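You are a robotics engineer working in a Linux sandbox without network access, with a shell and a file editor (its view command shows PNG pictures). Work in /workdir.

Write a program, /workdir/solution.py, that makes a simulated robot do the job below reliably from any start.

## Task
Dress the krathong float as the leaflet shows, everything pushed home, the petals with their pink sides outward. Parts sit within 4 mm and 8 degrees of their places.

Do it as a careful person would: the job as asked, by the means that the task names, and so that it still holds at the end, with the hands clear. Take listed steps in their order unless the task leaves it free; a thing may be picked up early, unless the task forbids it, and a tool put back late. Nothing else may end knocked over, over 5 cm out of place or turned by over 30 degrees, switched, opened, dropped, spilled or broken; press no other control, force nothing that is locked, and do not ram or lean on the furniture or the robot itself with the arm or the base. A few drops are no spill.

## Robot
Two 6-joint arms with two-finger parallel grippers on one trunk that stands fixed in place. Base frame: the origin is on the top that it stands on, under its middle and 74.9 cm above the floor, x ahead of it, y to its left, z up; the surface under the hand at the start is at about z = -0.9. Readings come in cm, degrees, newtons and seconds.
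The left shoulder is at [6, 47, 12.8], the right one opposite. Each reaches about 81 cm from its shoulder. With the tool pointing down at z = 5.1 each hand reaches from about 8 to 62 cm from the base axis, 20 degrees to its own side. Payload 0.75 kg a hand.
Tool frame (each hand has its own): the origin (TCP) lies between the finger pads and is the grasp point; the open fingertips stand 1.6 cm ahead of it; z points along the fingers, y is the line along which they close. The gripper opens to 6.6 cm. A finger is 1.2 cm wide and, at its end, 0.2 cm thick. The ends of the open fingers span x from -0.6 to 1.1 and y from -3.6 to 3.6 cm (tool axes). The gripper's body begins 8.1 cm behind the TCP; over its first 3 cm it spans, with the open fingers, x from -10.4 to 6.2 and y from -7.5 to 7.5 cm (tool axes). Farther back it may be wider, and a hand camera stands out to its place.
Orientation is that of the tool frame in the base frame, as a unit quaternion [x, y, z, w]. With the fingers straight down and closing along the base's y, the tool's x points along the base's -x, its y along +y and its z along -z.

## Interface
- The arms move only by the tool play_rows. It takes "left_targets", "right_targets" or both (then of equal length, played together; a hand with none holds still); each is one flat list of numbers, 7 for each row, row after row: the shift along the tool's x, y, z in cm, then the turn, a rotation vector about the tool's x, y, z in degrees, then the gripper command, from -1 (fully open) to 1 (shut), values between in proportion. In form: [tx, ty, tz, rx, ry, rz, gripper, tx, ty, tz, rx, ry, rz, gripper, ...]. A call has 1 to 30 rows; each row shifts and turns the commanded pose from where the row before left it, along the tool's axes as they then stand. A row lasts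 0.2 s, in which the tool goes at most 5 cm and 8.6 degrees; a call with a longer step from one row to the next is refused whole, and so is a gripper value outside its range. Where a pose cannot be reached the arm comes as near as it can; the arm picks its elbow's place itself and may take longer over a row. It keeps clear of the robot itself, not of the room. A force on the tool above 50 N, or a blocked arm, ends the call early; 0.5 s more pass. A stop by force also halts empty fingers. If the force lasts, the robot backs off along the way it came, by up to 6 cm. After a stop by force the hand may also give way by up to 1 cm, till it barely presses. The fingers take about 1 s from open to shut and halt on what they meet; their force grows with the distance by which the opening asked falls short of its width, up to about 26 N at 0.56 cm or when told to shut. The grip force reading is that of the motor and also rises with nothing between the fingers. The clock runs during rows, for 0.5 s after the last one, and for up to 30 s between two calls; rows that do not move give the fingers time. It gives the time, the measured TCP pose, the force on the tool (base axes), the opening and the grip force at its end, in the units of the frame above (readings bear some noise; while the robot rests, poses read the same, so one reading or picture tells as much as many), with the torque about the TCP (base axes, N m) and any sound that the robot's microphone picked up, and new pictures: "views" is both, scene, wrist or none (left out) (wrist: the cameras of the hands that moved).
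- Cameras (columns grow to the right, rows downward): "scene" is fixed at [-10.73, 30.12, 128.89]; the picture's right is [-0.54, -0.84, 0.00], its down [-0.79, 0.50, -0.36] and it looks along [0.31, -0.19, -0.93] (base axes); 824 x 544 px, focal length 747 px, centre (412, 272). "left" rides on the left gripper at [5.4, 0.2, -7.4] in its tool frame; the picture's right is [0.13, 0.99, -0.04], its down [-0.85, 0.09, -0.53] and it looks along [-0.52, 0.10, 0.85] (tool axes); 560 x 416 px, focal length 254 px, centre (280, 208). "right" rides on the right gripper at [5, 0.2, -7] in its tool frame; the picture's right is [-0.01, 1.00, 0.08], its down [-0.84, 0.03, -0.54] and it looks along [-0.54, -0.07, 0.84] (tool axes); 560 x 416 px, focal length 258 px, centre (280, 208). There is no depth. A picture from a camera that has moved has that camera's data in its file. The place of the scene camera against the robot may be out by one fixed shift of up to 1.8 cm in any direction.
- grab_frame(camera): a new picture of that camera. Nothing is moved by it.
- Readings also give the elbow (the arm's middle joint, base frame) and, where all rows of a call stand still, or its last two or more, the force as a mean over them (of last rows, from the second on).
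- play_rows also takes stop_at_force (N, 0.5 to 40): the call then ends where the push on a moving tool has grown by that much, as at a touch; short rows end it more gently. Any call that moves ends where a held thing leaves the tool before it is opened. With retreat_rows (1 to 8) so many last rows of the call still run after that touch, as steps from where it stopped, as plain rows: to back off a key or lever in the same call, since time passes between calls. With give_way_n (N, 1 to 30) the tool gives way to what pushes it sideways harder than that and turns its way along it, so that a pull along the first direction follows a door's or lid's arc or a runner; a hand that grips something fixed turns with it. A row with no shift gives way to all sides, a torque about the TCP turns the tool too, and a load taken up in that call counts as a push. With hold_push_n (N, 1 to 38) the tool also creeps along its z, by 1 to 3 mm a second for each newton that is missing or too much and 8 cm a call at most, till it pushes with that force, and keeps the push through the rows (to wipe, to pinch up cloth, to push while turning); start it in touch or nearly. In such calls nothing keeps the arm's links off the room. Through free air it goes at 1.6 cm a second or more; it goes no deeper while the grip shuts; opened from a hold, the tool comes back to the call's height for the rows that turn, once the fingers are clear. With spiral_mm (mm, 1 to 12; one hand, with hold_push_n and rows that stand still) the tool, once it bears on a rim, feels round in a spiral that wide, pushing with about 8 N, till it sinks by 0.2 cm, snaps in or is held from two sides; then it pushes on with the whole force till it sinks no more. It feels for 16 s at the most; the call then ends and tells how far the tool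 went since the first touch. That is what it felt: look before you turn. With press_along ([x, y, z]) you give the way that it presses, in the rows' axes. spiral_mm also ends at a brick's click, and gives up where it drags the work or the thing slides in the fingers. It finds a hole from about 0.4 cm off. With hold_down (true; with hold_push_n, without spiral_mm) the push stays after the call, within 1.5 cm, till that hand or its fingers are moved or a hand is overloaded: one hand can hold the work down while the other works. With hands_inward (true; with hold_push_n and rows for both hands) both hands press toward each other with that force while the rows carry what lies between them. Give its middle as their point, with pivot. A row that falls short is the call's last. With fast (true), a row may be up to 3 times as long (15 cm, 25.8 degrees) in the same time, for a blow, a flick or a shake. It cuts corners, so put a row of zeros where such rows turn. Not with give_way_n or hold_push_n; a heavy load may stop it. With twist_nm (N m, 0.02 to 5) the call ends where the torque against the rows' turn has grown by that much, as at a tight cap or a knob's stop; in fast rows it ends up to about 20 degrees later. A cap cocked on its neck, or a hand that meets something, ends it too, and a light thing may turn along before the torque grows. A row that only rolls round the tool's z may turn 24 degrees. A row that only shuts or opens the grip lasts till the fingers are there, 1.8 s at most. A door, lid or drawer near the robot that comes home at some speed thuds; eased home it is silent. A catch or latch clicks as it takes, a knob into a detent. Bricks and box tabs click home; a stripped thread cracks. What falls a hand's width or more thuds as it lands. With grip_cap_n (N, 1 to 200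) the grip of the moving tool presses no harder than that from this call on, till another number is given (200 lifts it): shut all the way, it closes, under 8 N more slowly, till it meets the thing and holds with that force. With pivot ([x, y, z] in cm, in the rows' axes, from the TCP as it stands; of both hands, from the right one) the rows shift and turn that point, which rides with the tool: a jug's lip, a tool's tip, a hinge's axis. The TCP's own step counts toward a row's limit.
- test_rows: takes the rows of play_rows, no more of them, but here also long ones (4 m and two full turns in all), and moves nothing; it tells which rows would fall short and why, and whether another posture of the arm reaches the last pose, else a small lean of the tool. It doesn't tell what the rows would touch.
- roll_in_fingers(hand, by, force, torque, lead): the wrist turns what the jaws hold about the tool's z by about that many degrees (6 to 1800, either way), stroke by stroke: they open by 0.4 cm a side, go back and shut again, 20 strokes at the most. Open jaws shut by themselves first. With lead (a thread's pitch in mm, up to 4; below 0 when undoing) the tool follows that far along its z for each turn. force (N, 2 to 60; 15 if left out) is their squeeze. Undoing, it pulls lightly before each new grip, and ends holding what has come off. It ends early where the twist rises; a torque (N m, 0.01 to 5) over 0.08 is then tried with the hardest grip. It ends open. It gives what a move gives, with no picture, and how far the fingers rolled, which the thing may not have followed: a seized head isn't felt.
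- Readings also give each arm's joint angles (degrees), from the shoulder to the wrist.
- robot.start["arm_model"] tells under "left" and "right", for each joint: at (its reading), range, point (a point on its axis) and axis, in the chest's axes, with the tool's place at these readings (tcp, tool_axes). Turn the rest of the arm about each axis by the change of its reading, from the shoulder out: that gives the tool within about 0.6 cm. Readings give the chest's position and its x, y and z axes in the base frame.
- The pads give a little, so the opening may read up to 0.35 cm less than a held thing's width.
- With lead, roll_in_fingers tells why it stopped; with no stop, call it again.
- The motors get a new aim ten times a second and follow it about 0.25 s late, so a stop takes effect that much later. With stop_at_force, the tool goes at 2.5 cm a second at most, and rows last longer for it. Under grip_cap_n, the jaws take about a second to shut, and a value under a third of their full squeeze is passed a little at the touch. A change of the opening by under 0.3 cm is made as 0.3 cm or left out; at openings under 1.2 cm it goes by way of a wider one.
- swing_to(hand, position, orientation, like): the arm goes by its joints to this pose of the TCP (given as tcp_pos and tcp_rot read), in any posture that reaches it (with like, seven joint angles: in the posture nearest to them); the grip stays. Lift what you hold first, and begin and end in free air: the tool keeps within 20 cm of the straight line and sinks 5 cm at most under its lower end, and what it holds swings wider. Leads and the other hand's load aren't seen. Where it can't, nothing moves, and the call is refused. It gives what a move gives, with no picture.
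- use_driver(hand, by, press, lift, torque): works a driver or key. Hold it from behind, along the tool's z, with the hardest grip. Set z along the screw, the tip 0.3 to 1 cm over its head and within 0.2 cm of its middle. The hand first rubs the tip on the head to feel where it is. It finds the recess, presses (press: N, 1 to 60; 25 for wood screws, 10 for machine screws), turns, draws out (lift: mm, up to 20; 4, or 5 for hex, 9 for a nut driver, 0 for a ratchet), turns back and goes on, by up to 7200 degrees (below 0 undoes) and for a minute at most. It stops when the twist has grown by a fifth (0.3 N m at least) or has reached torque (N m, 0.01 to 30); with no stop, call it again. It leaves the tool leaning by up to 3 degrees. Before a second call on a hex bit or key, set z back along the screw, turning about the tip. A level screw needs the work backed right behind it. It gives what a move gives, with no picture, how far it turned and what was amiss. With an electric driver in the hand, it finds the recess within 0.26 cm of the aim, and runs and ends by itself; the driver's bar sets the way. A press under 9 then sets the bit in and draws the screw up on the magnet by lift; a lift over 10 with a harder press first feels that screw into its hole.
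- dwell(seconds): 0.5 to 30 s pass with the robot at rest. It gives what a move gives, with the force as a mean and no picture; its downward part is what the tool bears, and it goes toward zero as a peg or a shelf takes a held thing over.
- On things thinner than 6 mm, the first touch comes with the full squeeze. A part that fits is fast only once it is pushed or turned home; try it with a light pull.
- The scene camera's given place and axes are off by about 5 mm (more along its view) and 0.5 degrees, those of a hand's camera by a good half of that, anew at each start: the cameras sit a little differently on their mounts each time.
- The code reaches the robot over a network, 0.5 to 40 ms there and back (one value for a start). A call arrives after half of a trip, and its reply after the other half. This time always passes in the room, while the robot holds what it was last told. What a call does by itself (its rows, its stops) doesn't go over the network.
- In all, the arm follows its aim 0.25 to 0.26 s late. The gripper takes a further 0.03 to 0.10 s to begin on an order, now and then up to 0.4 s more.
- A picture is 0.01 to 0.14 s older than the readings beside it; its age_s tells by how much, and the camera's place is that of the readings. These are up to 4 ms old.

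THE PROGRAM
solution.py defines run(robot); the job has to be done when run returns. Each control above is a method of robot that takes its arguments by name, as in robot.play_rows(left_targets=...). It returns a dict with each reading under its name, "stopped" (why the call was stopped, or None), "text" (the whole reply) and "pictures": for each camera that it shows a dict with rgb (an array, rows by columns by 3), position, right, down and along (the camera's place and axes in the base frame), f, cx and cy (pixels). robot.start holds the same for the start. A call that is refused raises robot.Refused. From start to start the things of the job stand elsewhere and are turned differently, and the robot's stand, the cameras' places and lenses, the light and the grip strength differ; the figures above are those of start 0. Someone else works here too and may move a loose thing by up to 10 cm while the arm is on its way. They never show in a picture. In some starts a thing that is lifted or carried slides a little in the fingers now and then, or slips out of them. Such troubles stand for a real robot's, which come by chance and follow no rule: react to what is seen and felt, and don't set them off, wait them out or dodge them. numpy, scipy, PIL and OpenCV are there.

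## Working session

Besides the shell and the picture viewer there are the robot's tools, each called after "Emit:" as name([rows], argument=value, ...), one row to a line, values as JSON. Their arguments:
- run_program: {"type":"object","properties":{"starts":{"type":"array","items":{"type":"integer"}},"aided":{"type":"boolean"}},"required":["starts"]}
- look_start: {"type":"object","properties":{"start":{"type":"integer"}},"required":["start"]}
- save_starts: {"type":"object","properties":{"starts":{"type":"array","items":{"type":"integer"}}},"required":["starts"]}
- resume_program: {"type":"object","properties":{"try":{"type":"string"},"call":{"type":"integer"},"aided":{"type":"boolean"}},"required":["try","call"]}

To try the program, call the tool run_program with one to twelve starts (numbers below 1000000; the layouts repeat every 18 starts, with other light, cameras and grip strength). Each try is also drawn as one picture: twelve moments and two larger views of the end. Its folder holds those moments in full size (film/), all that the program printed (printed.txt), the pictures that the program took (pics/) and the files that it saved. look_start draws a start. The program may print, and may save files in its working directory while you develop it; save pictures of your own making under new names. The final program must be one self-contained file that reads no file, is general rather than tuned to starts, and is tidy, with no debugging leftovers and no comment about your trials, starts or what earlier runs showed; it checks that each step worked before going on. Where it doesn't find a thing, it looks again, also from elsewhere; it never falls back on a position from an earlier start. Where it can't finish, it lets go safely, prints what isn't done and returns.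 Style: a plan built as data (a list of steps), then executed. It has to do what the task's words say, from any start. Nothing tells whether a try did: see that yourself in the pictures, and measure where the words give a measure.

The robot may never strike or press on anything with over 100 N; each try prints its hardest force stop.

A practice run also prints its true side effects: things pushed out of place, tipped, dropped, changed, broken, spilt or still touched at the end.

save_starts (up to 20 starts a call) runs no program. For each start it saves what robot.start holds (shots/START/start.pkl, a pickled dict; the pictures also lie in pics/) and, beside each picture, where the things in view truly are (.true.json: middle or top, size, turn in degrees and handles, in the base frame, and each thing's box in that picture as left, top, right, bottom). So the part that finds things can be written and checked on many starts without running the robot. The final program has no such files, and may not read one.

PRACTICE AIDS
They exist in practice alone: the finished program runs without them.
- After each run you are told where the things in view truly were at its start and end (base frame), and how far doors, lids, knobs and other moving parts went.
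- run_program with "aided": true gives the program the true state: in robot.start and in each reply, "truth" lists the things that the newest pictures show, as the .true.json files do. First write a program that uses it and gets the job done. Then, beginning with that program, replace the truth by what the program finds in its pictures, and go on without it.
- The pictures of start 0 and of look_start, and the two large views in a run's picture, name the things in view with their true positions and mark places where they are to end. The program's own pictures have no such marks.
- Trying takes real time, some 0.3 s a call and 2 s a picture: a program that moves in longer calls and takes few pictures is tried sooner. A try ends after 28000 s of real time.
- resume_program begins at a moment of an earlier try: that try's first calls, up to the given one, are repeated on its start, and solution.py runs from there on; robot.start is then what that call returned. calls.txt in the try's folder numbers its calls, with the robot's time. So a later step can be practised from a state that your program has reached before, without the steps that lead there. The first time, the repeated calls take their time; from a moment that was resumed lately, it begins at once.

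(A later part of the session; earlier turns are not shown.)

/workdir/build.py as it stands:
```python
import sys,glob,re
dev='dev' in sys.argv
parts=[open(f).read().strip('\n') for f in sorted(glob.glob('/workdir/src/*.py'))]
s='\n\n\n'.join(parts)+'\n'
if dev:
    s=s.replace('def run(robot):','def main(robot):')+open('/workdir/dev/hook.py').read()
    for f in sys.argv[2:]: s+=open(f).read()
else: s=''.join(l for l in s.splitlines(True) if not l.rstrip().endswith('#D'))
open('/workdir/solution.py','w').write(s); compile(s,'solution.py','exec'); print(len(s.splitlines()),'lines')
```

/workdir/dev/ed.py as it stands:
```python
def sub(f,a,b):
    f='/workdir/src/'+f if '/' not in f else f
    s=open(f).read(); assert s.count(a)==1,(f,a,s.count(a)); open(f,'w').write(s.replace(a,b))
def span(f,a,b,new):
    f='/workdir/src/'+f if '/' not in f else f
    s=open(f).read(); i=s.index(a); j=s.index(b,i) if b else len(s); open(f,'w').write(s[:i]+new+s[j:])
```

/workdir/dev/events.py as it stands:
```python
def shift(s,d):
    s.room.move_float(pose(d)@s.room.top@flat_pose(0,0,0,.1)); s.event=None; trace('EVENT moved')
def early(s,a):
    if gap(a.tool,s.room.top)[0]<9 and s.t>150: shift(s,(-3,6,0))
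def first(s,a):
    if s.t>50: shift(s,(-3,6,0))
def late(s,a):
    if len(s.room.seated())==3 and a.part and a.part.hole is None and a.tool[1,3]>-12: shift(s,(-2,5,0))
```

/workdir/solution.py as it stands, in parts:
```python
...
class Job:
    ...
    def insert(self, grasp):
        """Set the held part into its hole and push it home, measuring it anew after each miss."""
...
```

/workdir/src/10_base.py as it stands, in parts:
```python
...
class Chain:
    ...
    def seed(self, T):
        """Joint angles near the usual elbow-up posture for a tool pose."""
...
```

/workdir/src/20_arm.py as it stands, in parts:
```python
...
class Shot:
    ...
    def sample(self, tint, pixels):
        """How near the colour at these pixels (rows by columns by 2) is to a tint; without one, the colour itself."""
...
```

```bash
cd /workdir && grep -n "class Knack" -A70 src/55_plan.py && ls runs | tail -5 && ls old
```

```text
30:class Knack:
31-    """Learns from hits and misses how far one hand's aim is off, in the plane of its pads and across it."""
32-
33-    SHIFTS = np.array(list(itertools.product(np.linspace(-0.45, 0.45, 19), repeat=2)))
34-    USUAL = (1 + np.sum((SHIFTS / [0.24, 0.17]) ** 2, axis=1)) ** -3
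35-    CATCH = 0.92 * np.exp(-(cdist(SHIFTS, SHIFTS) / 0.14) ** 2)  # the chance of a hit, by shift and error
36-
37-    def __init__(self):
38-        self.odds, self.hint = self.USUAL, 1.0
39-
40-    @property
41-    def best(self):
42-        return np.argmax(self.CATCH @ (self.odds * self.hint))
43-
44-    def correct(self, goal):
45-        along = unit(goal[:3, 0] * [1, 1, 0])
46-        return pose(self.SHIFTS[self.best] @ [along, np.cross(along, UP)]) @ goal
47-
48-    def learn(self, hit, depth):
49-        """A tip that meets the float early or late is off along the cameras' view, which hints at the way to aim."""
50-        odds = self.odds * (self.CATCH[self.best] * self.hint if hit else 1 - self.CATCH[self.best])
51-        self.hint = np.exp(-((self.SHIFTS[:, 0] + depth + 0.03) / 0.2) ** 2) + 0.2 if depth < ENTERED else 1.0
52-        self.odds = odds / odds.sum() + (0.6 if hit else 0.03) * self.USUAL / self.USUAL.sum()
53-
54-
55-class Planner:
56-    """Works out which hand takes which part to which hole, how, and in what order."""
57-
58-    def __init__(self, room, arms, failures=()):
59-        self.room, self.arms, self.failures = room, arms, failures
60-        self.held = {Part(arm.kind, arm.tool @ arm.hold): arm for arm in arms if arm.kind}
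61-        self.places = room.parts + [Part(room.kinds[name], room.seat(hole), hole)
62-                                    for hole, name in enumerate(HOLE_KINDS) if hole not in room.seated()]
63-        self.points = np.vstack([place.skin for place in self.places])
64-        self.firsts = np.cumsum([0] + [len(place.kind.skin) for place in self.places[:-1]])
65-        self.grasps = lru_cache(None)(self.grasps)
66-
67-    def plan(self):
68-        steps = [Step("press_home", (part,)) for part in self.room.parts if part.proud]
69-        present = frozenset([*self.room.parts, *self.held])
70-        for name in ORDER:
71-            present, moves = self.stage(self.room.kinds[name], present)
72-            for take, put in moves:
73-                steps += [] if take.part in self.held else [Step("pick", (take,))]
74-                steps += [Step("gauge", (put.arm,)), Step("insert", (put,)), Step("release", (put,))]
75-        return steps
76-
77-    def stage(self, kind, present):
78-        """The easiest moves that fill a kind's holes; a part may rest in one hole on its way to the other hand."""
79-        seats = frozenset(place for place in self.places if place.kind is kind and place.hole is not None)
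80-        queue, seen, count = [(0.0, 0, present, [])], set(), itertools.count(1)
81-        while queue:
82-            cost, _, present, moves = heapq.heappop(queue)
83-            if seats <= present:
84-                trace("stage", kind.name, cost, [(t.arm.hand[0], t.part.hole, p.part.hole, round(p.tool[2, 3], 1), round(np.arccos(-p.tool[2, 2]) / DEG)) for t, p in moves])  #D
85-                return present, moves
86-            if seats & present in seen:
87-                continue
88-            seen.add(seats & present)
89-            sources = [place for place in [*self.held, *self.places] if place in present and place.kind is kind]
90-            for source in sources[:1] if sources and sources[0] in self.held else sources:
91-                rest = present - {source}
92-                takes = self.cheapest(source, rest)
93-                for seat in sorted(seats - present, key=lambda place: place.hole):
94-                    puts = self.cheapest(seat, rest)
95-                    pairs = [(takes[key][0] + put_cost, takes[key][1], put)
96-                             for key, (put_cost, put) in puts.items() if key in takes]
97-                    if pairs:
98-                        more, take, put = min(pairs, key=lambda pair: pair[0])
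99-                        heapq.heappush(queue, (cost + more + 1, next(count), rest | {seat}, moves + [(take, put)]))
100-        raise Trouble("there is no way to set every %s" % kind.name)
F_start5_
F_start6_
F_start7_
F_start8_
F_start9_
30_float_018.py
clean044.py
clean046.py
l413695.pkl
sol015.py
sol016.py
sol017.py
sol018.py
sol023.py
sol026.py
sol027.py
sol033.py
sol036.py
src023
src033
src036
src039
src040
src043
src044
src046
src1
src2
```

```bash
cd /workdir && python - <<'E'
import sys
sys.path.insert(0,'/workdir/dev')
from ed import sub
f='src/55_plan.py'
sub(f,'np.linspace(-0.45, 0.45, 19)','np.linspace(-0.4, 0.4, 17)')
sub(f,'cdist(SHIFTS, SHIFTS) / 0.14','cdist(SHIFTS, SHIFTS) / 0.17')
sub(f,'** 2) + 0.2 if depth','** 2) + 0.1 if depth')
sub(f,'(0.6 if hit else 0.03)','(0.6 if hit else 0.01)')
E
python build.py && diff old/clean046.py solution.py; awk 'length>120' solution.py; grep -nE "trace\(|keep\(|expose\(|#D" solution.py; cp solution.py old/clean048.py; cat dev/fake.py | head -30
```

```text
1898 lines
1172,1173c1172,1176
< def seated_parts(shots, room):
<     """The parts that are seen to sit in the float; where too little of a hole's part shows, it stays as it was."""
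---
> def seated_parts(shots, room, held):
>     """The parts that are seen to sit in the float; where too little of a hole's part shows, it stays as it was.
> 
>     A hole that was empty is searched only for a part that is neither in a known place nor among the kinds held.
>     """
1175a1179,1181
>         kinds = held + [part.kind for part in {*room.parts, *found}]
>         if hole not in known and sum(kind.name == name for kind in kinds) >= HOLE_KINDS.count(name):
>             continue
1282c1288
<     SHIFTS = np.array(list(itertools.product(np.linspace(-0.35, 0.35, 15), repeat=2)))
---
>     SHIFTS = np.array(list(itertools.product(np.linspace(-0.4, 0.4, 17), repeat=2)))
1284c1290
<     CATCH = 0.92 * np.exp(-(cdist(SHIFTS, SHIFTS) / 0.14) ** 2)  # the chance of a hit, by shift and error
---
>     CATCH = 0.92 * np.exp(-(cdist(SHIFTS, SHIFTS) / 0.17) ** 2)  # the chance of a hit, by shift and error
1287c1293
<         self.odds = self.USUAL
---
>         self.odds, self.hint = self.USUAL, 1.0
1291c1297
<         return np.argmax(self.CATCH @ self.odds)
---
>         return np.argmax(self.CATCH @ (self.odds * self.hint))
1298,1302c1304,1307
<         """A tip that meets the float early or late is off along the cameras' view, which tells the way to aim."""
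<         odds = self.odds * (self.CATCH[self.best] if hit else 1 - self.CATCH[self.best])
<         if depth < ENTERED:
<             odds *= np.exp(-((self.SHIFTS[:, 0] + depth + 0.03) / 0.2) ** 2) + 0.05
<         self.odds = odds / odds.sum() + (0.6 if hit else 0.03) * self.USUAL / self.USUAL.sum()
---
>         """A tip that meets the float early or late is off along the cameras' view, which hints at the way to aim."""
>         odds = self.odds * (self.CATCH[self.best] * self.hint if hit else 1 - self.CATCH[self.best])
>         self.hint = np.exp(-((self.SHIFTS[:, 0] + depth + 0.03) / 0.2) ** 2) + 0.1 if depth < ENTERED else 1.0
>         self.odds = odds / odds.sum() + (0.6 if hit else 0.01) * self.USUAL / self.USUAL.sum()
1596c1601,1602
<         room.parts = [part for part in room.parts if part.hole is None] + seated_parts(shots, room)
---
>         seated = seated_parts(shots, room, [arm.kind for arm in self.arms if arm.kind])
>         room.parts = [part for part in room.parts if part.hole is None] + seated
"""crude offline stand-in: python dev/fake.py LAYOUT [events]"""
import sys,os,json,glob,pickle,time
os.environ['OMP_NUM_THREADS']=os.environ['OPENBLAS_NUM_THREADS']='1'
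exec(compile(open('/workdir/solution.py').read(),'/workdir/solution.py','exec'))
cv2.setNumThreads(1)
COL=dict(green=(30,75,22),orange=(170,70,15),yellow=(200,180,40),pink=(170,80,130),purple=(60,30,80),red=(120,30,35),tan=(170,140,60))
TPL=[('marigold',26.1-19.3j),('marigold',26.8-26.7j),('marigold',27.4-34.2j),('marigold',33.4-22.2j),('marigold',34.1-30.1j),('candle',41.2-25.5j),('incense',48-17j),('incense',48.5-24.7j),('incense',49.5-32.7j)]
def rack_under(parts, room):
    middle, size, angle = cv2.minAreaRect(np.float32([part.pose[:2, 3] for part in parts]))
    corners = cv2.boxPoints((middle, (size[0] + 9, size[1] + 9), angle))
    return Solid([(x, y, z) for x, y in corners for z in (room.table, room.rack_top)])
class FakeRobot:
    class Refused(Exception): pass
    def __init__(s,n,event=None):
        s.start=st=pickle.load(open(f'/workdir/shots/{n%18}/start.pkl','rb')); s.rng=rng=np.random.default_rng(n); s.t=0; s.event=event; s.hits=set()
        A={}
        for f in glob.glob(f'/workdir/shots/{n%18}/pics/*.true.json'):
            for x in json.load(open(f))['things']: A[(x['name'],tuple(x['centre']))]=x
        A=list(A.values()); fl=[t for t in A if 'float' in t['name']][0]
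        s.room=room=Room(flat_pose(*fl['centre'][:2],fl['foot_top_z'][1],(fl['yaw']+90)*DEG),fl['size'][0]/20); z=room.rack_top-room.depth
        P=[t for t in A if 'petal' in t['name']]; pp=[complex(*t['centre'][:2]) for t in P]; yaw=(P[0]['yaw']+90)*DEG; yaw+=np.pi*(np.cos(yaw)>0)
        if len(pp)<8:
            u=np.array(pp)/np.exp(1j*yaw); g=np.array([x+1j*y for x in np.linspace(u.real.min(),u.real.max(),4) for y in (u.imag.min(),u.imag.max())]); pp=list(g*np.exp(1j*yaw))
        L=[Part(room.kinds['petal'],flat_pose(p.real,p.imag,z,yaw)@pose((-.45,0,0))) for p in pp]
        seen=[(k,complex(*t['centre'][:2])) for t in A for k in('marigold','candle','incense') if k in t['name']]; T=np.array([p for _,p in TPL])
        cands=[(T-T[i])*np.exp(1j*a*DEG)+seen[0][1] for i in range(9) for a in range(-40,41)]
        T=min(cands,key=lambda c:sum(min(abs(p-x) for (kk,_),x in zip(TPL,c) if kk==k) for k,p in seen))
        R=[Part(room.kinds[k],flat_pose(p.real,p.imag,z,0)) for (k,_),p in zip(TPL,T)]
        room.parts=L+R; room.fixtures.update(left=rack_under(L,room),right=rack_under(R,room))
        s.leaf=pose(room.top[:3,3]*[1,1,0]+[rng.uniform(11,15),0,room.table],rot(UP*rng.uniform(-4,10)*DEG)@rot([0,30*DEG,0])); s.leafc=apply(s.leaf,[(0,20,30),(0,-20,30),(0,-20,0),(0,20,0)])
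```

```bash
cd /workdir && python - <<'E'
import os,re,random
used=set()
for d in ('runs','shots'):
    for n in os.listdir(d):
        used|={int(x) for x in re.findall(r'\d+',n)}
random.seed()
res=random.sample(range(18),12)
out=[]
for r in res:
    while True:
        n=random.randrange(1000,999999)
        if n%18==r and n not in used: out.append(n);break
print(out)
E
ls shots | head -30 | tr '\n' ' '; df -h . | tail -1; free -m; ps aux --sort=-%cpu | head -4
```

```text
[595328, 540575, 156281, 158430, 877146, 836788, 675271, 537577, 943557, 786343, 881874, 391329]
0 1 10 1000 1001 1002 1003 1004 1005 1006 1007 1008 1009 1010 1011 1012 1013 1014 1015 1016 1017 1018 1019 1020 1021 1022 1023 1024 1025 1026 /dev/vda        252G  8.0G   74G  10% /
               total        used        free      shared  buff/cache   available
Mem:            3983         361        3445          13         435        3622
Swap:              0           0           0
USER       PID %CPU %MEM    VSZ   RSS TTY      STAT START   TIME COMMAND
root      4970  0.5  0.0      0     0 ?        I    05:35   1:18 [kdamond.0]
root         1  0.4  0.3  65008 13072 ?        S<Ll Jan05   3:07 /process_api --firecracker-init --addr 0.0.0.0:2024 --max-ws-buffer-size 32768 --block-local-connections --log-vsock-port 5002 --control-vsock-port 5001 --listen-vsock-port 2024 --tcp-readiness-only --auth-required
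```

```bash
cd /workdir && sed -n 1165,1200p old/clean048.py; sed -n 1585,1615p old/clean048.py; python build.py dev && (timeout 200 python dev/fake.py 5 2>&1 | tail -8); python build.py; cmp solution.py old/clean048.py && echo same
```

```text
def float_in_place(shot, room, blinds):
    """Whether a picture shows the outline of the float and its dressing where they are expected."""
    spread = np.array([0.15, 0.15, 0.05, 1e-6, 1e-6, 0.01])
    top, matches = fit_pose([(shot, np.eye(4))], room.dressed(), room.top, spread, blinds=blinds)
    return mean_match(matches) > 0.3 and gap(top, room.top)[0] < 0.8


def seated_parts(shots, room, held):
    """The parts that are seen to sit in the float; where too little of a hole's part shows, it stays as it was.

    A hole that was empty is searched only for a part that is neither in a known place nor among the kinds held.
    """
    known, found = room.seated(), []
    for hole, name in enumerate(HOLE_KINDS):
        kinds = held + [part.kind for part in {*room.parts, *found}]
        if hole not in known and sum(kind.name == name for kind in kinds) >= HOLE_KINDS.count(name):
            continue
        part = known.get(hole) or Part(room.kinds[name], room.seat(hole), hole)
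        spread = np.array([0.12, 0.12, 0.12, 0.03, 0.03, 1e-4 if part.kind.round else 0.04])
        T, matches = fit_pose([(shot, np.eye(4)) for shot in shots], part.kind.solids, part.pose, spread,
                              floor=room.floor(part), blinds=room.blinds(but=part))
        match = mean_match(matches)
        upright = gap(T, part.pose)[1] < (10 if hole in known else 7) * DEG
        if upright and (match > 0.42 or (hole in known and not 0 < abs(match) < 0.28)):
            found.append(part)
    return found


def sits_proud(shots, room, part):
    """Whether a marigold is seen to sit too high in its hole; the other parts sink home by their weight."""
    if part.kind.name != "marigold":
        return False
    T, _ = fit_pose([(shot, np.eye(4)) for shot in shots], part.kind.solids, part.pose,
                    np.array([0.08, 0.08, 0.4, 0.02, 0.02, 1e-4]), floor=room.floor(part), blinds=room.blinds(but=part))
    return (T - part.pose)[2, 3] > 0.42

                self.sight(arm.look(), 2.0)
            for shot in self.look_at(arm, self.room.top[:3, 3], LOW_VIEWS):
                self.sight(shot, 2.0)
            self.park(arm)
        self.room.correct(*self.fit_arms())
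        self.calibrated = True

    def inspect_float(self):
        """See where the float stands now, and what sits in it."""
        room = self.room
        arm = min(self.arms, key=lambda arm: (arm.kind is not None, gap(arm.tool, room.top)[0]))
        shots = list(self.look_at(arm, room.top[:3, 3], next(self.float_views)))
        top = locate_float(shots, room)
        if gap(top, room.top)[0] > 1.5:
            self.stations = {}
        room.move_float(top)
        seated = seated_parts(shots, room, [arm.kind for arm in self.arms if arm.kind])
        room.parts = [part for part in room.parts if part.hole is None] + seated
        for part in room.seated().values():
            part.proud |= sits_proud(shots, room, part)

    def survey(self):
        """Find the leaflet, the racks and the parts in them; a faint part counts once all views have been taken."""
        room, shots, self.close_ups = self.room, self.close_ups, []
        for turn, shift, least in [(0, (0, 0), 0.55), (-15, (10, -2), 0.55), (15, (-3, -8), 0.42)]:
            for arm in self.arms:
                centre = np.array([self.homes[arm][0, 3] + shift[0], (27 + shift[1]) * arm.side, room.top[2, 3]])
                shots += self.look_at(arm, centre, [(first + turn, *rest) for first, *rest in WIDE_VIEWS])
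                self.leaflet = self.leaflet or find_leaflet(shots + [shot for shot, _, _ in self.sightings], room)
                room.fixtures["ahead"] = self.leaflet or room.fixtures["ahead"]
            racks, standing = find_racks(shots, room), []
1968 lines
The krathong is dressed.
5 seated 17 hits 0 miss 0 noview 0 trouble 0 989 1407 END 94.39 94.68
1898 lines
same
```

Emit:
run_program(starts=[595328,540575,156281,158430,877146,836788,675271,537577,943557,786343,881874,391329])

```text
start 595328: the program ran to its end; ended at 1597 s after 1070 calls; force stops 0; side effects: none; picture: runs/048_start595328/film.png
truly, at the start (base frame, cm): banana trunk float middle [34.7, 1.8, 1.7], turned -84.0 degrees; marigold middle [24.3, -19.4, 2.9], turned -131.0 degrees; marigold middle [24.9, -26.6, 2.9], turned 107.0 degrees; marigold middle [25.4, -33.7, 2.9], turned 40.0 degrees; marigold middle [31.2, -22.3, 2.9], turned -114.0 degrees; marigold middle [31.8, -29.9, 2.9], turned -111.0 degrees; folded leaf petal middle [17.1, 34.2, 5.2], turned -84.0 degrees; folded leaf petal middle [18.3, 23.7, 5.2], turned -84.0 degrees; folded leaf petal middle [24.4, 35.0, 5.2], turned -84.0 degrees; folded leaf petal middle [25.5, 24.5, 5.2], turned -84.0 degrees; folded leaf petal middle [31.6, 35.8, 5.2], turned -84.0 degrees; folded leaf petal middle [32.7, 25.4, 5.2], turned -84.0 degrees; folded leaf petal middle [38.8, 36.6, 5.2], turned -83.0 degrees; folded leaf petal middle [39.9, 26.2, 5.2], turned -84.0 degrees; yellow candle middle [38.7, -25.5, 5.4], turned 5.0 degrees; incense stick middle [45.0, -17.2, 8.4], turned -86.0 degrees
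truly, at the end (base frame, cm): banana trunk float middle [34.6, 1.8, 1.7], turned -85.0 degrees; marigold middle [35.7, 6.6, 4.2], turned -165.0 degrees; marigold middle [30.4, 4.3, 4.2], turned 150.0 degrees; marigold middle [30.9, -1.5, 4.2], turned 25.0 degrees; marigold middle [36.6, -2.8, 4.2], turned -62.0 degrees; marigold middle [39.6, 2.2, 4.2], turned -49.0 degrees; folded leaf petal middle [33.9, 10.3, 6.6], turned -175.0 degrees; folded leaf petal middle [28.6, 6.8, 6.6], turned -129.0 degrees; folded leaf petal middle [43.2, 2.5, 6.6], turned 95.0 degrees; folded leaf petal middle [35.4, -6.9, 6.6], turned 6.0 degrees; folded leaf petal middle [29.5, -4.3, 6.6], turned -40.0 degrees; folded leaf petal middle [26.1, 1.0, 6.6], turned -85.0 degrees; folded leaf petal middle [39.7, 7.8, 6.6], turned 140.0 degrees; folded leaf petal middle [40.7, -3.3, 6.6], turned 50.0 degrees; yellow candle middle [34.6, 1.8, 6.7], turned 52.0 degrees; incense stick middle [33.8, 0.0, 9.8], turned -62.0 degrees
The krathong is dressed.

start 540575: the program ran to its end; ended at 1822 s after 1152 calls; force stops 0; side effects: none; picture: runs/048_start540575/film.png
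truly, at the start (base frame, cm): banana trunk float middle [36.5, 2.1, 1.5], turned -95.0 degrees; marigold middle [20.1, -17.8, 2.7], turned 40.0 degrees; marigold middle [19.9, -24.9, 2.7], turned -58.0 degrees; marigold middle [19.6, -32.0, 2.7], turned -49.0 degrees; marigold middle [26.6, -21.4, 2.7], turned 66.0 degrees; marigold middle [26.4, -28.9, 2.7], turned 16.0 degrees; folded leaf petal middle [26.3, 38.5, 5.0], turned -98.0 degrees; folded leaf petal middle [24.7, 28.2, 5.0], turned -98.0 degrees; folded leaf petal middle [33.4, 37.4, 5.0], turned -98.0 degrees; folded leaf petal middle [31.9, 27.1, 5.0], turned -98.0 degrees; folded leaf petal middle [40.5, 36.4, 5.0], turned -98.0 degrees; folded leaf petal middle [39.0, 26.1, 5.0], turned -98.0 degrees; folded leaf petal middle [47.6, 35.3, 5.0], turned -98.0 degrees; folded leaf petal middle [46.1, 25.0, 5.0], turned -99.0 degrees; yellow candle middle [33.6, -25.4, 5.1], turned -73.0 degrees; incense stick middle [40.7, -18.0, 8.1], turned -92.0 degrees
truly, at the end (base frame, cm): banana trunk float middle [36.5, 1.6, 1.5], turned -93.0 degrees; marigold middle [37.8, -3.1, 4.0], turned -28.0 degrees; marigold middle [41.4, 1.3, 4.0], turned -104.0 degrees; marigold middle [38.2, 6.2, 4.0], turned -102.0 degrees; marigold middle [32.4, -1.0, 4.0], turned 108.0 degrees; marigold middle [32.7, 4.7, 4.0], turned -25.0 degrees; folded leaf petal middle [44.9, 1.1, 6.3], turned 87.0 degrees; folded leaf petal middle [28.1, 2.2, 6.3], turned -93.0 degrees; folded leaf petal middle [30.6, -3.6, 6.3], turned -48.0 degrees; folded leaf petal middle [36.0, -6.8, 6.3], turned -3.0 degrees; folded leaf petal middle [37.0, 10.1, 6.3], turned 177.0 degrees; folded leaf petal middle [31.3, 7.5, 6.3], turned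 -138.0 degrees; folded leaf petal middle [42.4, 6.8, 6.3], turned 132.0 degrees; folded leaf petal middle [41.7, -4.3, 6.3], turned 42.0 degrees; yellow candle middle [36.5, 1.7, 6.5], turned -10.0 degrees; incense stick middle [35.1, -0.4, 9.5], turned -74.0 degrees
The krathong is dressed.

start 156281: the program ran to its end; ended at 1675 s after 1106 calls; force stops 0; side effects: none; picture: runs/048_start156281/film.png
truly, at the start (base frame, cm): banana trunk float middle [34.9, -4.7, 1.6], turned -96.0 degrees; marigold middle [21.2, -21.8, 2.8], turned -171.0 degrees; marigold middle [20.8, -29.1, 2.8], turned -25.0 degrees; marigold middle [20.5, -36.4, 2.8], turned -81.0 degrees; marigold middle [27.8, -25.5, 2.8], turned -95.0 degrees; marigold middle [27.4, -33.3, 2.8], turned -99.0 degrees; folded leaf petal middle [21.4, 34.6, 5.1], turned -94.0 degrees; folded leaf petal middle [20.7, 24.0, 5.1], turned -94.0 degrees; folded leaf petal middle [28.8, 34.1, 5.1], turned -94.0 degrees; folded leaf petal middle [28.1, 23.5, 5.1], turned -94.0 degrees; folded leaf petal middle [36.2, 33.7, 5.1], turned -94.0 degrees; folded leaf petal middle [35.5, 23.0, 5.1], turned -94.0 degrees; folded leaf petal middle [43.5, 33.2, 5.1], turned -94.0 degrees; folded leaf petal middle [42.8, 22.5, 5.1], turned -94.0 degrees; yellow candle middle [34.9, -29.8, 5.3], turned 103.0 degrees; incense stick middle [42.4, -22.2, 8.4], turned -93.0 degrees
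truly, at the end (base frame, cm): banana trunk float middle [34.8, -4.8, 1.6], turned -97.0 degrees; marigold middle [31.1, -1.3, 4.1], turned 130.0 degrees; marigold middle [39.8, -5.4, 4.1], turned -25.0 degrees; marigold middle [35.7, -9.7, 4.1], turned -128.0 degrees; marigold middle [36.9, -0.2, 4.1], turned -48.0 degrees; marigold middle [30.3, -7.2, 4.1], turned -16.0 degrees; folded leaf petal middle [41.2, 0.2, 6.5], turned 127.0 degrees; folded leaf petal middle [26.1, -3.7, 6.5], turned -97.0 degrees; folded leaf petal middle [28.4, -9.7, 6.5], turned -52.0 degrees; folded leaf petal middle [33.8, -13.4, 6.5], turned -7.0 degrees; folded leaf petal middle [39.8, -11.1, 6.5], turned 38.0 degrees; folded leaf petal middle [29.9, 1.6, 6.5], turned -142.0 degrees; folded leaf petal middle [35.9, 3.9, 6.5], turned 173.0 degrees; folded leaf petal middle [43.4, -5.8, 6.5], turned 83.0 degrees; yellow candle middle [34.8, -4.8, 6.7], turned 125.0 degrees; incense stick middle [33.5, -6.3, 9.8], turned -75.0 degrees
The krathong is dressed.

start 158430: the program ran to its end; ended at 1689 s after 1150 calls; force stops 0; side effects: none; picture: runs/048_start158430/film.png
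truly, at the start (base frame, cm): banana trunk float middle [36.4, -3.2, 1.6], turned -89.0 degrees; marigold middle [22.8, -23.0, 2.8], turned 106.0 degrees; marigold middle [22.4, -30.3, 2.8], turned -26.0 degrees; marigold middle [22.1, -37.5, 2.8], turned -89.0 degrees; marigold middle [29.4, -26.7, 2.8], turned 25.0 degrees; marigold middle [29.0, -34.4, 2.8], turned 21.0 degrees; folded leaf petal middle [24.2, 33.0, 5.1], turned -93.0 degrees; folded leaf petal middle [23.6, 22.4, 5.1], turned -93.0 degrees; folded leaf petal middle [31.5, 32.6, 5.1], turned -93.0 degrees; folded leaf petal middle [30.9, 22.0, 5.1], turned -93.0 degrees; folded leaf petal middle [38.9, 32.2, 5.1], turned -93.0 degrees; folded leaf petal middle [38.2, 21.6, 5.1], turned -93.0 degrees; folded leaf petal middle [46.2, 31.7, 5.1], turned -93.0 degrees; folded leaf petal middle [45.6, 21.1, 5.1], turned -94.0 degrees; yellow candle middle [36.4, -30.9, 5.3], turned -13.0 degrees; incense stick middle [44.1, -23.7, 8.4], turned -93.0 degrees
truly, at the end (base frame, cm): banana trunk float middle [36.4, -3.4, 1.6], turned -89.0 degrees; marigold middle [37.9, 1.4, 4.1], turned 70.0 degrees; marigold middle [41.4, -3.4, 4.1], turned -59.0 degrees; marigold middle [32.4, -6.4, 4.1], turned -160.0 degrees; marigold middle [38.0, -8.1, 4.1], turned 72.0 degrees; marigold middle [32.3, -0.5, 4.1], turned 76.0 degrees; folded leaf petal middle [42.0, 2.3, 6.5], turned 136.0 degrees; folded leaf petal middle [36.5, -12.0, 6.5], turned 1.0 degrees; folded leaf petal middle [30.6, 2.2, 6.5], turned -133.0 degrees; folded leaf petal middle [42.2, -9.0, 6.5], turned 47.0 degrees; folded leaf petal middle [45.1, -3.3, 6.5], turned 92.0 degrees; folded leaf petal middle [27.8, -3.5, 6.5],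 turned -89.0 degrees; folded leaf petal middle [36.3, 5.2, 6.5], turned -179.0 degrees; folded leaf petal middle [30.8, -9.1, 6.5], turned -45.0 degrees; yellow candle middle [36.4, -3.4, 6.7], turned 14.0 degrees; incense stick middle [35.3, -5.1, 9.7], turned -65.0 degrees
The krathong is dressed.

start 877146: the program ran to its end; ended at 1740 s after 1146 calls; force stops 0; side effects: none; picture: runs/048_start877146/film.png
truly, at the start (base frame, cm): banana trunk float middle [39.2, -3.1, 1.6], turned -88.0 degrees; marigold middle [28.7, -27.2, 2.9], turned -121.0 degrees; marigold middle [30.0, -34.5, 2.9], turned 77.0 degrees; marigold middle [31.3, -41.7, 2.9], turned -32.0 degrees; marigold middle [36.1, -29.4, 2.9], turned -33.0 degrees; marigold middle [37.5, -37.1, 2.9], turned 38.0 degrees; folded leaf petal middle [20.0, 31.6, 5.3], turned -85.0 degrees; folded leaf petal middle [21.1, 20.9, 5.3], turned -85.0 degrees; folded leaf petal middle [27.5, 32.3, 5.3], turned -85.0 degrees; folded leaf petal middle [28.5, 21.5, 5.3], turned -85.0 degrees; folded leaf petal middle [34.9, 33.0, 5.3], turned -85.0 degrees; folded leaf petal middle [35.9, 22.2, 5.3], turned -85.0 degrees; folded leaf petal middle [42.3, 33.7, 5.3], turned -84.0 degrees; folded leaf petal middle [43.3, 22.9, 5.3], turned -85.0 degrees; incense stick middle [49.7, -22.8, 8.6], turned -80.0 degrees; incense stick middle [51.2, -30.6, 8.6], turned -80.0 degrees
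truly, at the end (base frame, cm): banana trunk float middle [39.0, -3.1, 1.6], turned -88.0 degrees; marigold middle [40.4, 1.8, 4.3], turned -74.0 degrees; marigold middle [40.8, -7.9, 4.3], turned 138.0 degrees; marigold middle [35.0, -6.3, 4.3], turned 50.0 degrees; marigold middle [34.8, -0.3, 4.3], turned 20.0 degrees; marigold middle [44.1, -2.9, 4.3], turned 130.0 degrees; folded leaf petal middle [44.6, 2.9, 6.6], turned 138.0 degrees; folded leaf petal middle [33.6, -9.1, 6.6], turned -43.0 degrees; folded leaf petal middle [33.0, 2.4, 6.6], turned -132.0 degrees; folded leaf petal middle [45.1, -8.6, 6.6], turned 47.0 degrees; folded leaf petal middle [38.6, 5.7, 6.6], turned -178.0 degrees; folded leaf petal middle [39.4, -11.9, 6.6], turned 1.0 degrees; folded leaf petal middle [47.9, -2.7, 6.6], turned 92.0 degrees; folded leaf petal middle [30.2, -3.5, 6.6], turned -88.0 degrees; yellow candle middle [39.0, -3.2, 6.8], turned -96.0 degrees; incense stick middle [38.2, -5.0, 9.9], turned -60.0 degrees
The krathong is dressed.

start 836788: the program ran to its end; ended at 1608 s after 1106 calls; force stops 0; side effects: none; picture: runs/048_start836788/film.png
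truly, at the start (base frame, cm): banana trunk float middle [38.8, -3.1, 1.2], turned -86.0 degrees; marigold middle [28.0, -24.7, 2.4], turned -99.0 degrees; marigold middle [28.6, -31.9, 2.4], turned 160.0 degrees; marigold middle [29.3, -39.1, 2.4], turned -95.0 degrees; marigold middle [35.0, -27.5, 2.4], turned -160.0 degrees; marigold middle [35.7, -35.1, 2.4], turned 58.0 degrees; folded leaf petal middle [23.0, 32.0, 4.7], turned -86.0 degrees; folded leaf petal middle [23.7, 21.5, 4.7], turned -86.0 degrees; folded leaf petal middle [30.3, 32.4, 4.7], turned -86.0 degrees; folded leaf petal middle [30.9, 21.9, 4.7], turned -86.0 degrees; folded leaf petal middle [37.5, 32.9, 4.7], turned -86.0 degrees; folded leaf petal middle [38.2, 22.4, 4.7], turned -86.0 degrees; folded leaf petal middle [44.8, 33.4, 4.7], turned -86.0 degrees; folded leaf petal middle [45.5, 22.9, 4.7], turned -86.0 degrees; yellow candle middle [42.5, -30.6, 4.9], turned -174.0 degrees; incense stick middle [48.7, -22.2, 7.9], turned -85.0 degrees
truly, at the end (base frame, cm): banana trunk float middle [38.6, -3.1, 1.2], turned -87.0 degrees; marigold middle [39.8, 1.7, 3.7], turned -51.0 degrees; marigold middle [34.4, -0.5, 3.7], turned -158.0 degrees; marigold middle [43.5, -2.9, 3.7], turned -26.0 degrees; marigold middle [40.4, -7.8, 3.7], turned -106.0 degrees; marigold middle [34.7, -6.3, 3.7], turned 128.0 degrees; folded leaf petal middle [43.8, 2.8, 6.1], turned 138.0 degrees; folded leaf petal middle [39.1, -11.8, 6.0], turned 3.0 degrees; folded leaf petal middle [32.6, 2.1, 6.1], turned -132.0 degrees; folded leaf petal middle [44.5, -8.5, 6.1], turned 48.0 degrees; folded leaf petal middle [47.2, -2.7, 6.1], turned 93.0 degrees; folded leaf petal middle [29.9, -3.7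, 6.1], turned -87.0 degrees; folded leaf petal middle [38.0, 5.5, 6.1], turned -177.0 degrees; folded leaf petal middle [33.3, -9.1, 6.0], turned -43.0 degrees; yellow candle middle [38.6, -3.1, 6.2], turned -145.0 degrees; incense stick middle [37.8, -4.9, 9.3], turned -62.0 degrees
The krathong is dressed.

start 675271: the program ran to its end; ended at 1756 s after 1255 calls; force stops 0; side effects: none; picture: runs/048_start675271/film.png
truly, at the start (base frame, cm): banana trunk float middle [37.0, 0.0, 1.6], turned -85.0 degrees; marigold middle [25.4, -18.4, 2.7], turned -32.0 degrees; marigold middle [25.5, -25.4, 2.7], turned 52.0 degrees; marigold middle [25.5, -32.3, 2.7], turned -103.0 degrees; marigold middle [31.9, -21.6, 2.7], turned -51.0 degrees; marigold middle [32.0, -29.0, 2.7], turned -31.0 degrees; folded leaf petal middle [22.0, 36.0, 5.0], turned -88.0 degrees; folded leaf petal middle [22.4, 25.8, 5.0], turned -88.0 degrees; folded leaf petal middle [29.0, 36.3, 5.0], turned -88.0 degrees; folded leaf petal middle [29.4, 26.1, 5.0], turned -88.0 degrees; folded leaf petal middle [36.0, 36.6, 5.0], turned -88.0 degrees; folded leaf petal middle [36.5, 26.4, 5.0], turned -88.0 degrees; folded leaf petal middle [43.0, 36.9, 5.0], turned -87.0 degrees; folded leaf petal middle [43.5, 26.7, 5.0], turned -88.0 degrees; yellow candle middle [38.9, -25.2, 5.1], turned 127.0 degrees; incense stick middle [45.5, -17.8, 8.1], turned -89.0 degrees
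truly, at the end (base frame, cm): banana trunk float middle [37.0, -0.1, 1.6], turned -85.0 degrees; marigold middle [41.7, 0.3, 4.0], turned -82.0 degrees; marigold middle [32.8, 2.4, 4.0], turned 1.0 degrees; marigold middle [38.1, 4.6, 4.0], turned -121.0 degrees; marigold middle [33.3, -3.3, 4.0], turned 6.0 degrees; marigold middle [38.8, -4.6, 4.0], turned -51.0 degrees; folded leaf petal middle [45.3, 0.6, 6.3], turned 95.0 degrees; folded leaf petal middle [28.7, -0.8, 6.3], turned -85.0 degrees; folded leaf petal middle [32.0, -6.0, 6.3], turned -40.0 degrees; folded leaf petal middle [37.7, -8.4, 6.3], turned 5.0 degrees; folded leaf petal middle [36.2, 8.2, 6.3], turned -175.0 degrees; folded leaf petal middle [31.1, 4.8, 6.3], turned -130.0 degrees; folded leaf petal middle [41.9, 5.8, 6.3], turned 140.0 degrees; folded leaf petal middle [42.8, -5.1, 6.3], turned 50.0 degrees; yellow candle middle [37.0, -0.1, 6.4], turned 171.0 degrees; incense stick middle [35.9, -2.2, 9.4], turned -76.0 degrees
The krathong is dressed.

start 537577: the program ran to its end; ended at 1614 s after 1063 calls; force stops 0; side effects: none; picture: runs/048_start537577/film.png
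truly, at the start (base frame, cm): banana trunk float middle [36.4, -2.1, 1.6], turned -90.0 degrees; marigold middle [24.2, -22.3, 2.8], turned 28.0 degrees; marigold middle [24.5, -29.6, 2.8], turned -129.0 degrees; marigold middle [31.1, -25.4, 2.8], turned -118.0 degrees; marigold middle [31.5, -33.1, 2.8], turned -150.0 degrees; folded leaf petal middle [20.2, 36.0, 5.2], turned -97.0 degrees; folded leaf petal middle [19.0, 25.4, 5.2], turned -97.0 degrees; folded leaf petal middle [27.5, 35.2, 5.2], turned -97.0 degrees; folded leaf petal middle [26.3, 24.6, 5.2], turned -97.0 degrees; folded leaf petal middle [34.9, 34.3, 5.2], turned -97.0 degrees; folded leaf petal middle [33.6, 23.7, 5.2], turned -97.0 degrees; folded leaf petal middle [42.2, 33.5, 5.2], turned -96.0 degrees; folded leaf petal middle [41.0, 22.9, 5.2], turned -97.0 degrees; yellow candle middle [38.6, -28.9, 5.3], turned 81.0 degrees; incense stick middle [45.3, -20.7, 8.5], turned -87.0 degrees; incense stick middle [46.1, -28.7, 8.5], turned -87.0 degrees
truly, at the end (base frame, cm): banana trunk float middle [36.4, -2.2, 1.6], turned -89.0 degrees; marigold middle [37.9, 2.6, 4.2], turned -8.0 degrees; marigold middle [41.5, -2.1, 4.2], turned -160.0 degrees; marigold middle [32.3, -5.3, 4.2], turned 56.0 degrees; marigold middle [38.0, -7.0, 4.2], turned -68.0 degrees; marigold middle [32.2, 0.7, 4.2], turned -179.0 degrees; folded leaf petal middle [42.0, 3.6, 6.5], turned 136.0 degrees; folded leaf petal middle [36.3, 6.6, 6.5], turned -179.0 degrees; folded leaf petal middle [30.8, -8.0, 6.5], turned -44.0 degrees; folded leaf petal middle [36.5, -11.0, 6.5], turned 2.0 degrees; folded leaf petal middle [30.6, 3.4, 6.5], turned -134.0 degrees; folded leaf petal middle [42.2, -7.8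, 6.5], turned 46.0 degrees; folded leaf petal middle [45.2, -2.1, 6.5], turned 91.0 degrees; folded leaf petal middle [27.6, -2.3, 6.5], turned -89.0 degrees; yellow candle middle [36.4, -2.3, 6.7], turned 109.0 degrees; incense stick middle [35.1, -4.4, 9.8], turned -65.0 degrees
The krathong is dressed.

start 943557: the program ran to its end; ended at 1907 s after 1313 calls; force stops 0; side effects: none; picture: runs/048_start943557/film.png
truly, at the start (base frame, cm): banana trunk float middle [39.9, -7.0, 1.1], turned -89.0 degrees; marigold middle [28.4, -27.0, 2.2], turned 102.0 degrees; marigold middle [29.3, -33.9, 2.2], turned 142.0 degrees; marigold middle [30.1, -40.8, 2.2], turned 110.0 degrees; marigold middle [35.3, -29.4, 2.2], turned -148.0 degrees; marigold middle [36.2, -36.8, 2.2], turned 158.0 degrees; folded leaf petal middle [19.2, 28.2, 4.5], turned -86.0 degrees; folded leaf petal middle [19.8, 17.9, 4.5], turned -86.0 degrees; folded leaf petal middle [26.2, 28.6, 4.5], turned -86.0 degrees; folded leaf petal middle [26.9, 18.4, 4.5], turned -86.0 degrees; folded leaf petal middle [33.3, 29.1, 4.5], turned -86.0 degrees; folded leaf petal middle [33.9, 18.9, 4.5], turned -86.0 degrees; folded leaf petal middle [40.3, 29.5, 4.5], turned -86.0 degrees; folded leaf petal middle [41.0, 19.3, 4.5], turned -86.0 degrees; yellow candle middle [42.7, -32.3, 4.7], turned -176.0 degrees; incense stick middle [48.6, -24.1, 7.6], turned -83.0 degrees
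truly, at the end (base frame, cm): banana trunk float middle [39.7, -7.0, 1.1], turned -90.0 degrees; marigold middle [41.2, -2.4, 3.5], turned 29.0 degrees; marigold middle [41.2, -11.6, 3.5], turned 135.0 degrees; marigold middle [44.5, -7.0, 3.5], turned 97.0 degrees; marigold middle [35.8, -4.1, 3.5], turned -66.0 degrees; marigold middle [35.8, -9.8, 3.5], turned 89.0 degrees; folded leaf petal middle [34.2, -1.5, 5.8], turned -134.0 degrees; folded leaf petal middle [31.4, -7.0, 5.8], turned -90.0 degrees; folded leaf petal middle [45.2, -1.5, 5.8], turned 134.0 degrees; folded leaf petal middle [39.7, 1.3, 5.8], turned 180.0 degrees; folded leaf petal middle [34.2, -12.4, 5.8], turned -46.0 degrees; folded leaf petal middle [45.1, -12.5, 5.8], turned 45.0 degrees; folded leaf petal middle [39.7, -15.2, 5.8], turned 0.0 degrees; folded leaf petal middle [48.0, -7.0, 5.8], turned 90.0 degrees; yellow candle middle [39.7, -7.0, 6.0], turned -148.0 degrees; incense stick middle [38.6, -9.0, 8.9], turned -68.0 degrees
The krathong is dressed.

start 786343: the program ran to its end; ended at 1782 s after 1205 calls; force stops 0; side effects: none; picture: runs/048_start786343/film.png
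truly, at the start (base frame, cm): banana trunk float middle [39.8, -2.3, 1.3], turned -88.0 degrees; marigold middle [28.2, -23.3, 2.5], turned -176.0 degrees; marigold middle [28.7, -30.3, 2.5], turned 28.0 degrees; marigold middle [29.2, -37.3, 2.5], turned -177.0 degrees; marigold middle [34.9, -26.1, 2.5], turned 103.0 degrees; marigold middle [35.5, -33.5, 2.5], turned 131.0 degrees; folded leaf petal middle [21.7, 33.2, 4.7], turned -89.0 degrees; folded leaf petal middle [22.0, 22.9, 4.7], turned -89.0 degrees; folded leaf petal middle [28.8, 33.3, 4.7], turned -89.0 degrees; folded leaf petal middle [29.1, 23.1, 4.7], turned -89.0 degrees; folded leaf petal middle [35.9, 33.5, 4.7], turned -89.0 degrees; folded leaf petal middle [36.2, 23.2, 4.7], turned -89.0 degrees; folded leaf petal middle [43.0, 33.7, 4.7], turned -88.0 degrees; folded leaf petal middle [43.3, 23.4, 4.7], turned -89.0 degrees; yellow candle middle [42.2, -29.3, 4.9], turned -155.0 degrees; incense stick middle [48.7, -21.5, 7.9], turned -86.0 degrees
truly, at the end (base frame, cm): banana trunk float middle [39.7, -1.9, 1.3], turned -91.0 degrees; marigold middle [35.7, -4.7, 3.8], turned 154.0 degrees; marigold middle [41.2, 2.7, 3.8], turned 3.0 degrees; marigold middle [44.5, -2.0, 3.8], turned 179.0 degrees; marigold middle [35.8, 1.0, 3.8], turned 141.0 degrees; marigold middle [41.1, -6.6, 3.8], turned 111.0 degrees; folded leaf petal middle [39.7, 6.4, 6.1], turned 179.0 degrees; folded leaf petal middle [39.6, -10.3, 6.1], turned -1.0 degrees; folded leaf petal middle [34.3, 3.7, 6.1], turned -136.0 degrees; folded leaf petal middle [34.1, -7.3, 6.1], turned -46.0 degrees; folded leaf petal middle [45.2, 3.5, 6.1], turned 134.0 degrees; folded leaf petal middle [31.3, -1.9, 6.1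], turned -90.0 degrees; folded leaf petal middle [48.0, -2.0, 6.1], turned 88.0 degrees; folded leaf petal middle [45.1, -7.5, 6.1], turned 45.0 degrees; yellow candle middle [39.7, -1.9, 6.2], turned -110.0 degrees; incense stick middle [38.8, -4.0, 9.2], turned -68.0 degrees
The krathong is dressed.

start 881874: the program ran to its end; ended at 1708 s after 1165 calls; force stops 0; side effects: none; picture: runs/048_start881874/film.png
truly, at the start (base frame, cm): banana trunk float middle [35.9, 0.9, 1.1], turned -88.0 degrees; marigold middle [26.1, -19.3, 2.4], turned -30.0 degrees; marigold middle [26.8, -26.7, 2.4], turned -40.0 degrees; marigold middle [27.4, -34.2, 2.4], turned 15.0 degrees; marigold middle [33.4, -22.2, 2.4], turned -160.0 degrees; marigold middle [34.1, -30.1, 2.4], turned -44.0 degrees; folded leaf petal middle [18.6, 32.6, 4.8], turned -80.0 degrees; folded leaf petal middle [20.6, 21.8, 4.8], turned -80.0 degrees; folded leaf petal middle [26.1, 33.9, 4.8], turned -80.0 degrees; folded leaf petal middle [28.0, 23.1, 4.8], turned -80.0 degrees; folded leaf petal middle [33.5, 35.3, 4.8], turned -80.0 degrees; folded leaf petal middle [35.5, 24.5, 4.8], turned -80.0 degrees; folded leaf petal middle [41.0, 36.6, 4.8], turned -80.0 degrees; folded leaf petal middle [42.9, 25.8, 4.8], turned -80.0 degrees; yellow candle middle [41.2, -25.5, 4.9], turned -156.0 degrees; incense stick middle [47.7, -16.7, 8.1], turned -85.0 degrees
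truly, at the end (base frame, cm): banana trunk float middle [35.8, 0.9, 1.1], turned -88.0 degrees; marigold middle [31.7, -2.2, 3.7], turned -64.0 degrees; marigold middle [31.5, 3.8, 3.7], turned -83.0 degrees; marigold middle [37.6, -3.9, 3.7], turned 4.0 degrees; marigold middle [41.0, 1.2, 3.7], turned -109.0 degrees; marigold middle [37.2, 5.9, 3.7], turned -57.0 degrees; folded leaf petal middle [35.4, 9.9, 6.2], turned -178.0 degrees; folded leaf petal middle [29.7, 6.5, 6.2], turned -133.0 degrees; folded leaf petal middle [44.7, 1.3, 6.2], turned 92.0 degrees; folded leaf petal middle [36.2, -8.0, 6.2], turned 2.0 degrees; folded leaf petal middle [30.2, -5.1, 6.2], turned -43.0 degrees; folded leaf petal middle [26.9, 0.6, 6.2], turned -87.0 degrees; folded leaf petal middle [41.4, 7.0, 6.2], turned 137.0 degrees; folded leaf petal middle [41.9, -4.7, 6.2], turned 47.0 degrees; yellow candle middle [35.8, 0.9, 6.3], turned -129.0 degrees; incense stick middle [34.7, -1.0, 9.5], turned -63.0 degrees
The krathong is dressed.

start 391329: the program ran to its end; ended at 1643 s after 1115 calls; force stops 0; side effects: none; picture: runs/048_start391329/film.png
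truly, at the start (base frame, cm): banana trunk float middle [36.7, -2.7, 1.8], turned -94.0 degrees; marigold middle [24.2, -22.5, 3.0], turned 151.0 degrees; marigold middle [23.9, -29.4, 3.0], turned 170.0 degrees; marigold middle [23.7, -36.4, 3.0], turned 142.0 degrees; marigold middle [30.5, -26.0, 3.0], turned -121.0 degrees; marigold middle [30.3, -33.4, 3.0], turned 104.0 degrees; folded leaf petal middle [25.3, 32.6, 5.2], turned -92.0 degrees; folded leaf petal middle [25.0, 22.5, 5.2], turned -92.0 degrees; folded leaf petal middle [32.4, 32.4, 5.2], turned -92.0 degrees; folded leaf petal middle [32.0, 22.2, 5.2], turned -92.0 degrees; folded leaf petal middle [39.4, 32.2, 5.2], turned -92.0 degrees; folded leaf petal middle [39.1, 22.0, 5.2], turned -92.0 degrees; folded leaf petal middle [46.4, 31.9, 5.2], turned -92.0 degrees; folded leaf petal middle [46.1, 21.7, 5.2], turned -92.0 degrees; yellow candle middle [37.4, -29.9, 5.4], turned -64.0 degrees; incense stick middle [44.5, -22.7, 8.3], turned -92.0 degrees
truly, at the end (base frame, cm): banana trunk float middle [36.5, -2.9, 1.8], turned -93.0 degrees; marigold middle [38.3, 1.6, 4.3], turned 106.0 degrees; marigold middle [32.5, -5.5, 4.3], turned 146.0 degrees; marigold middle [41.3, -3.2, 4.3], turned 122.0 degrees; marigold middle [37.8, -7.6, 4.3], turned -76.0 degrees; marigold middle [32.8, 0.2, 4.3], turned 155.0 degrees; folded leaf petal middle [42.3, 2.2, 6.5], turned 131.0 degrees; folded leaf petal middle [41.6, -8.6, 6.5], turned 41.0 degrees; folded leaf petal middle [31.4, 2.9, 6.5], turned -138.0 degrees; folded leaf petal middle [36.0, -11.2, 6.5], turned -3.0 degrees; folded leaf petal middle [37.0, 5.4, 6.5], turned 177.0 degrees; folded leaf petal middle [28.2, -2.4, 6.5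], turned -93.0 degrees; folded leaf petal middle [44.9, -3.4, 6.5], turned 87.0 degrees; folded leaf petal middle [30.8, -8.0, 6.5], turned -49.0 degrees; yellow candle middle [36.5, -2.9, 6.7], turned -15.0 degrees; incense stick middle [35.1, -4.9, 9.6], turned -66.0 degrees
The krathong is dressed.
```

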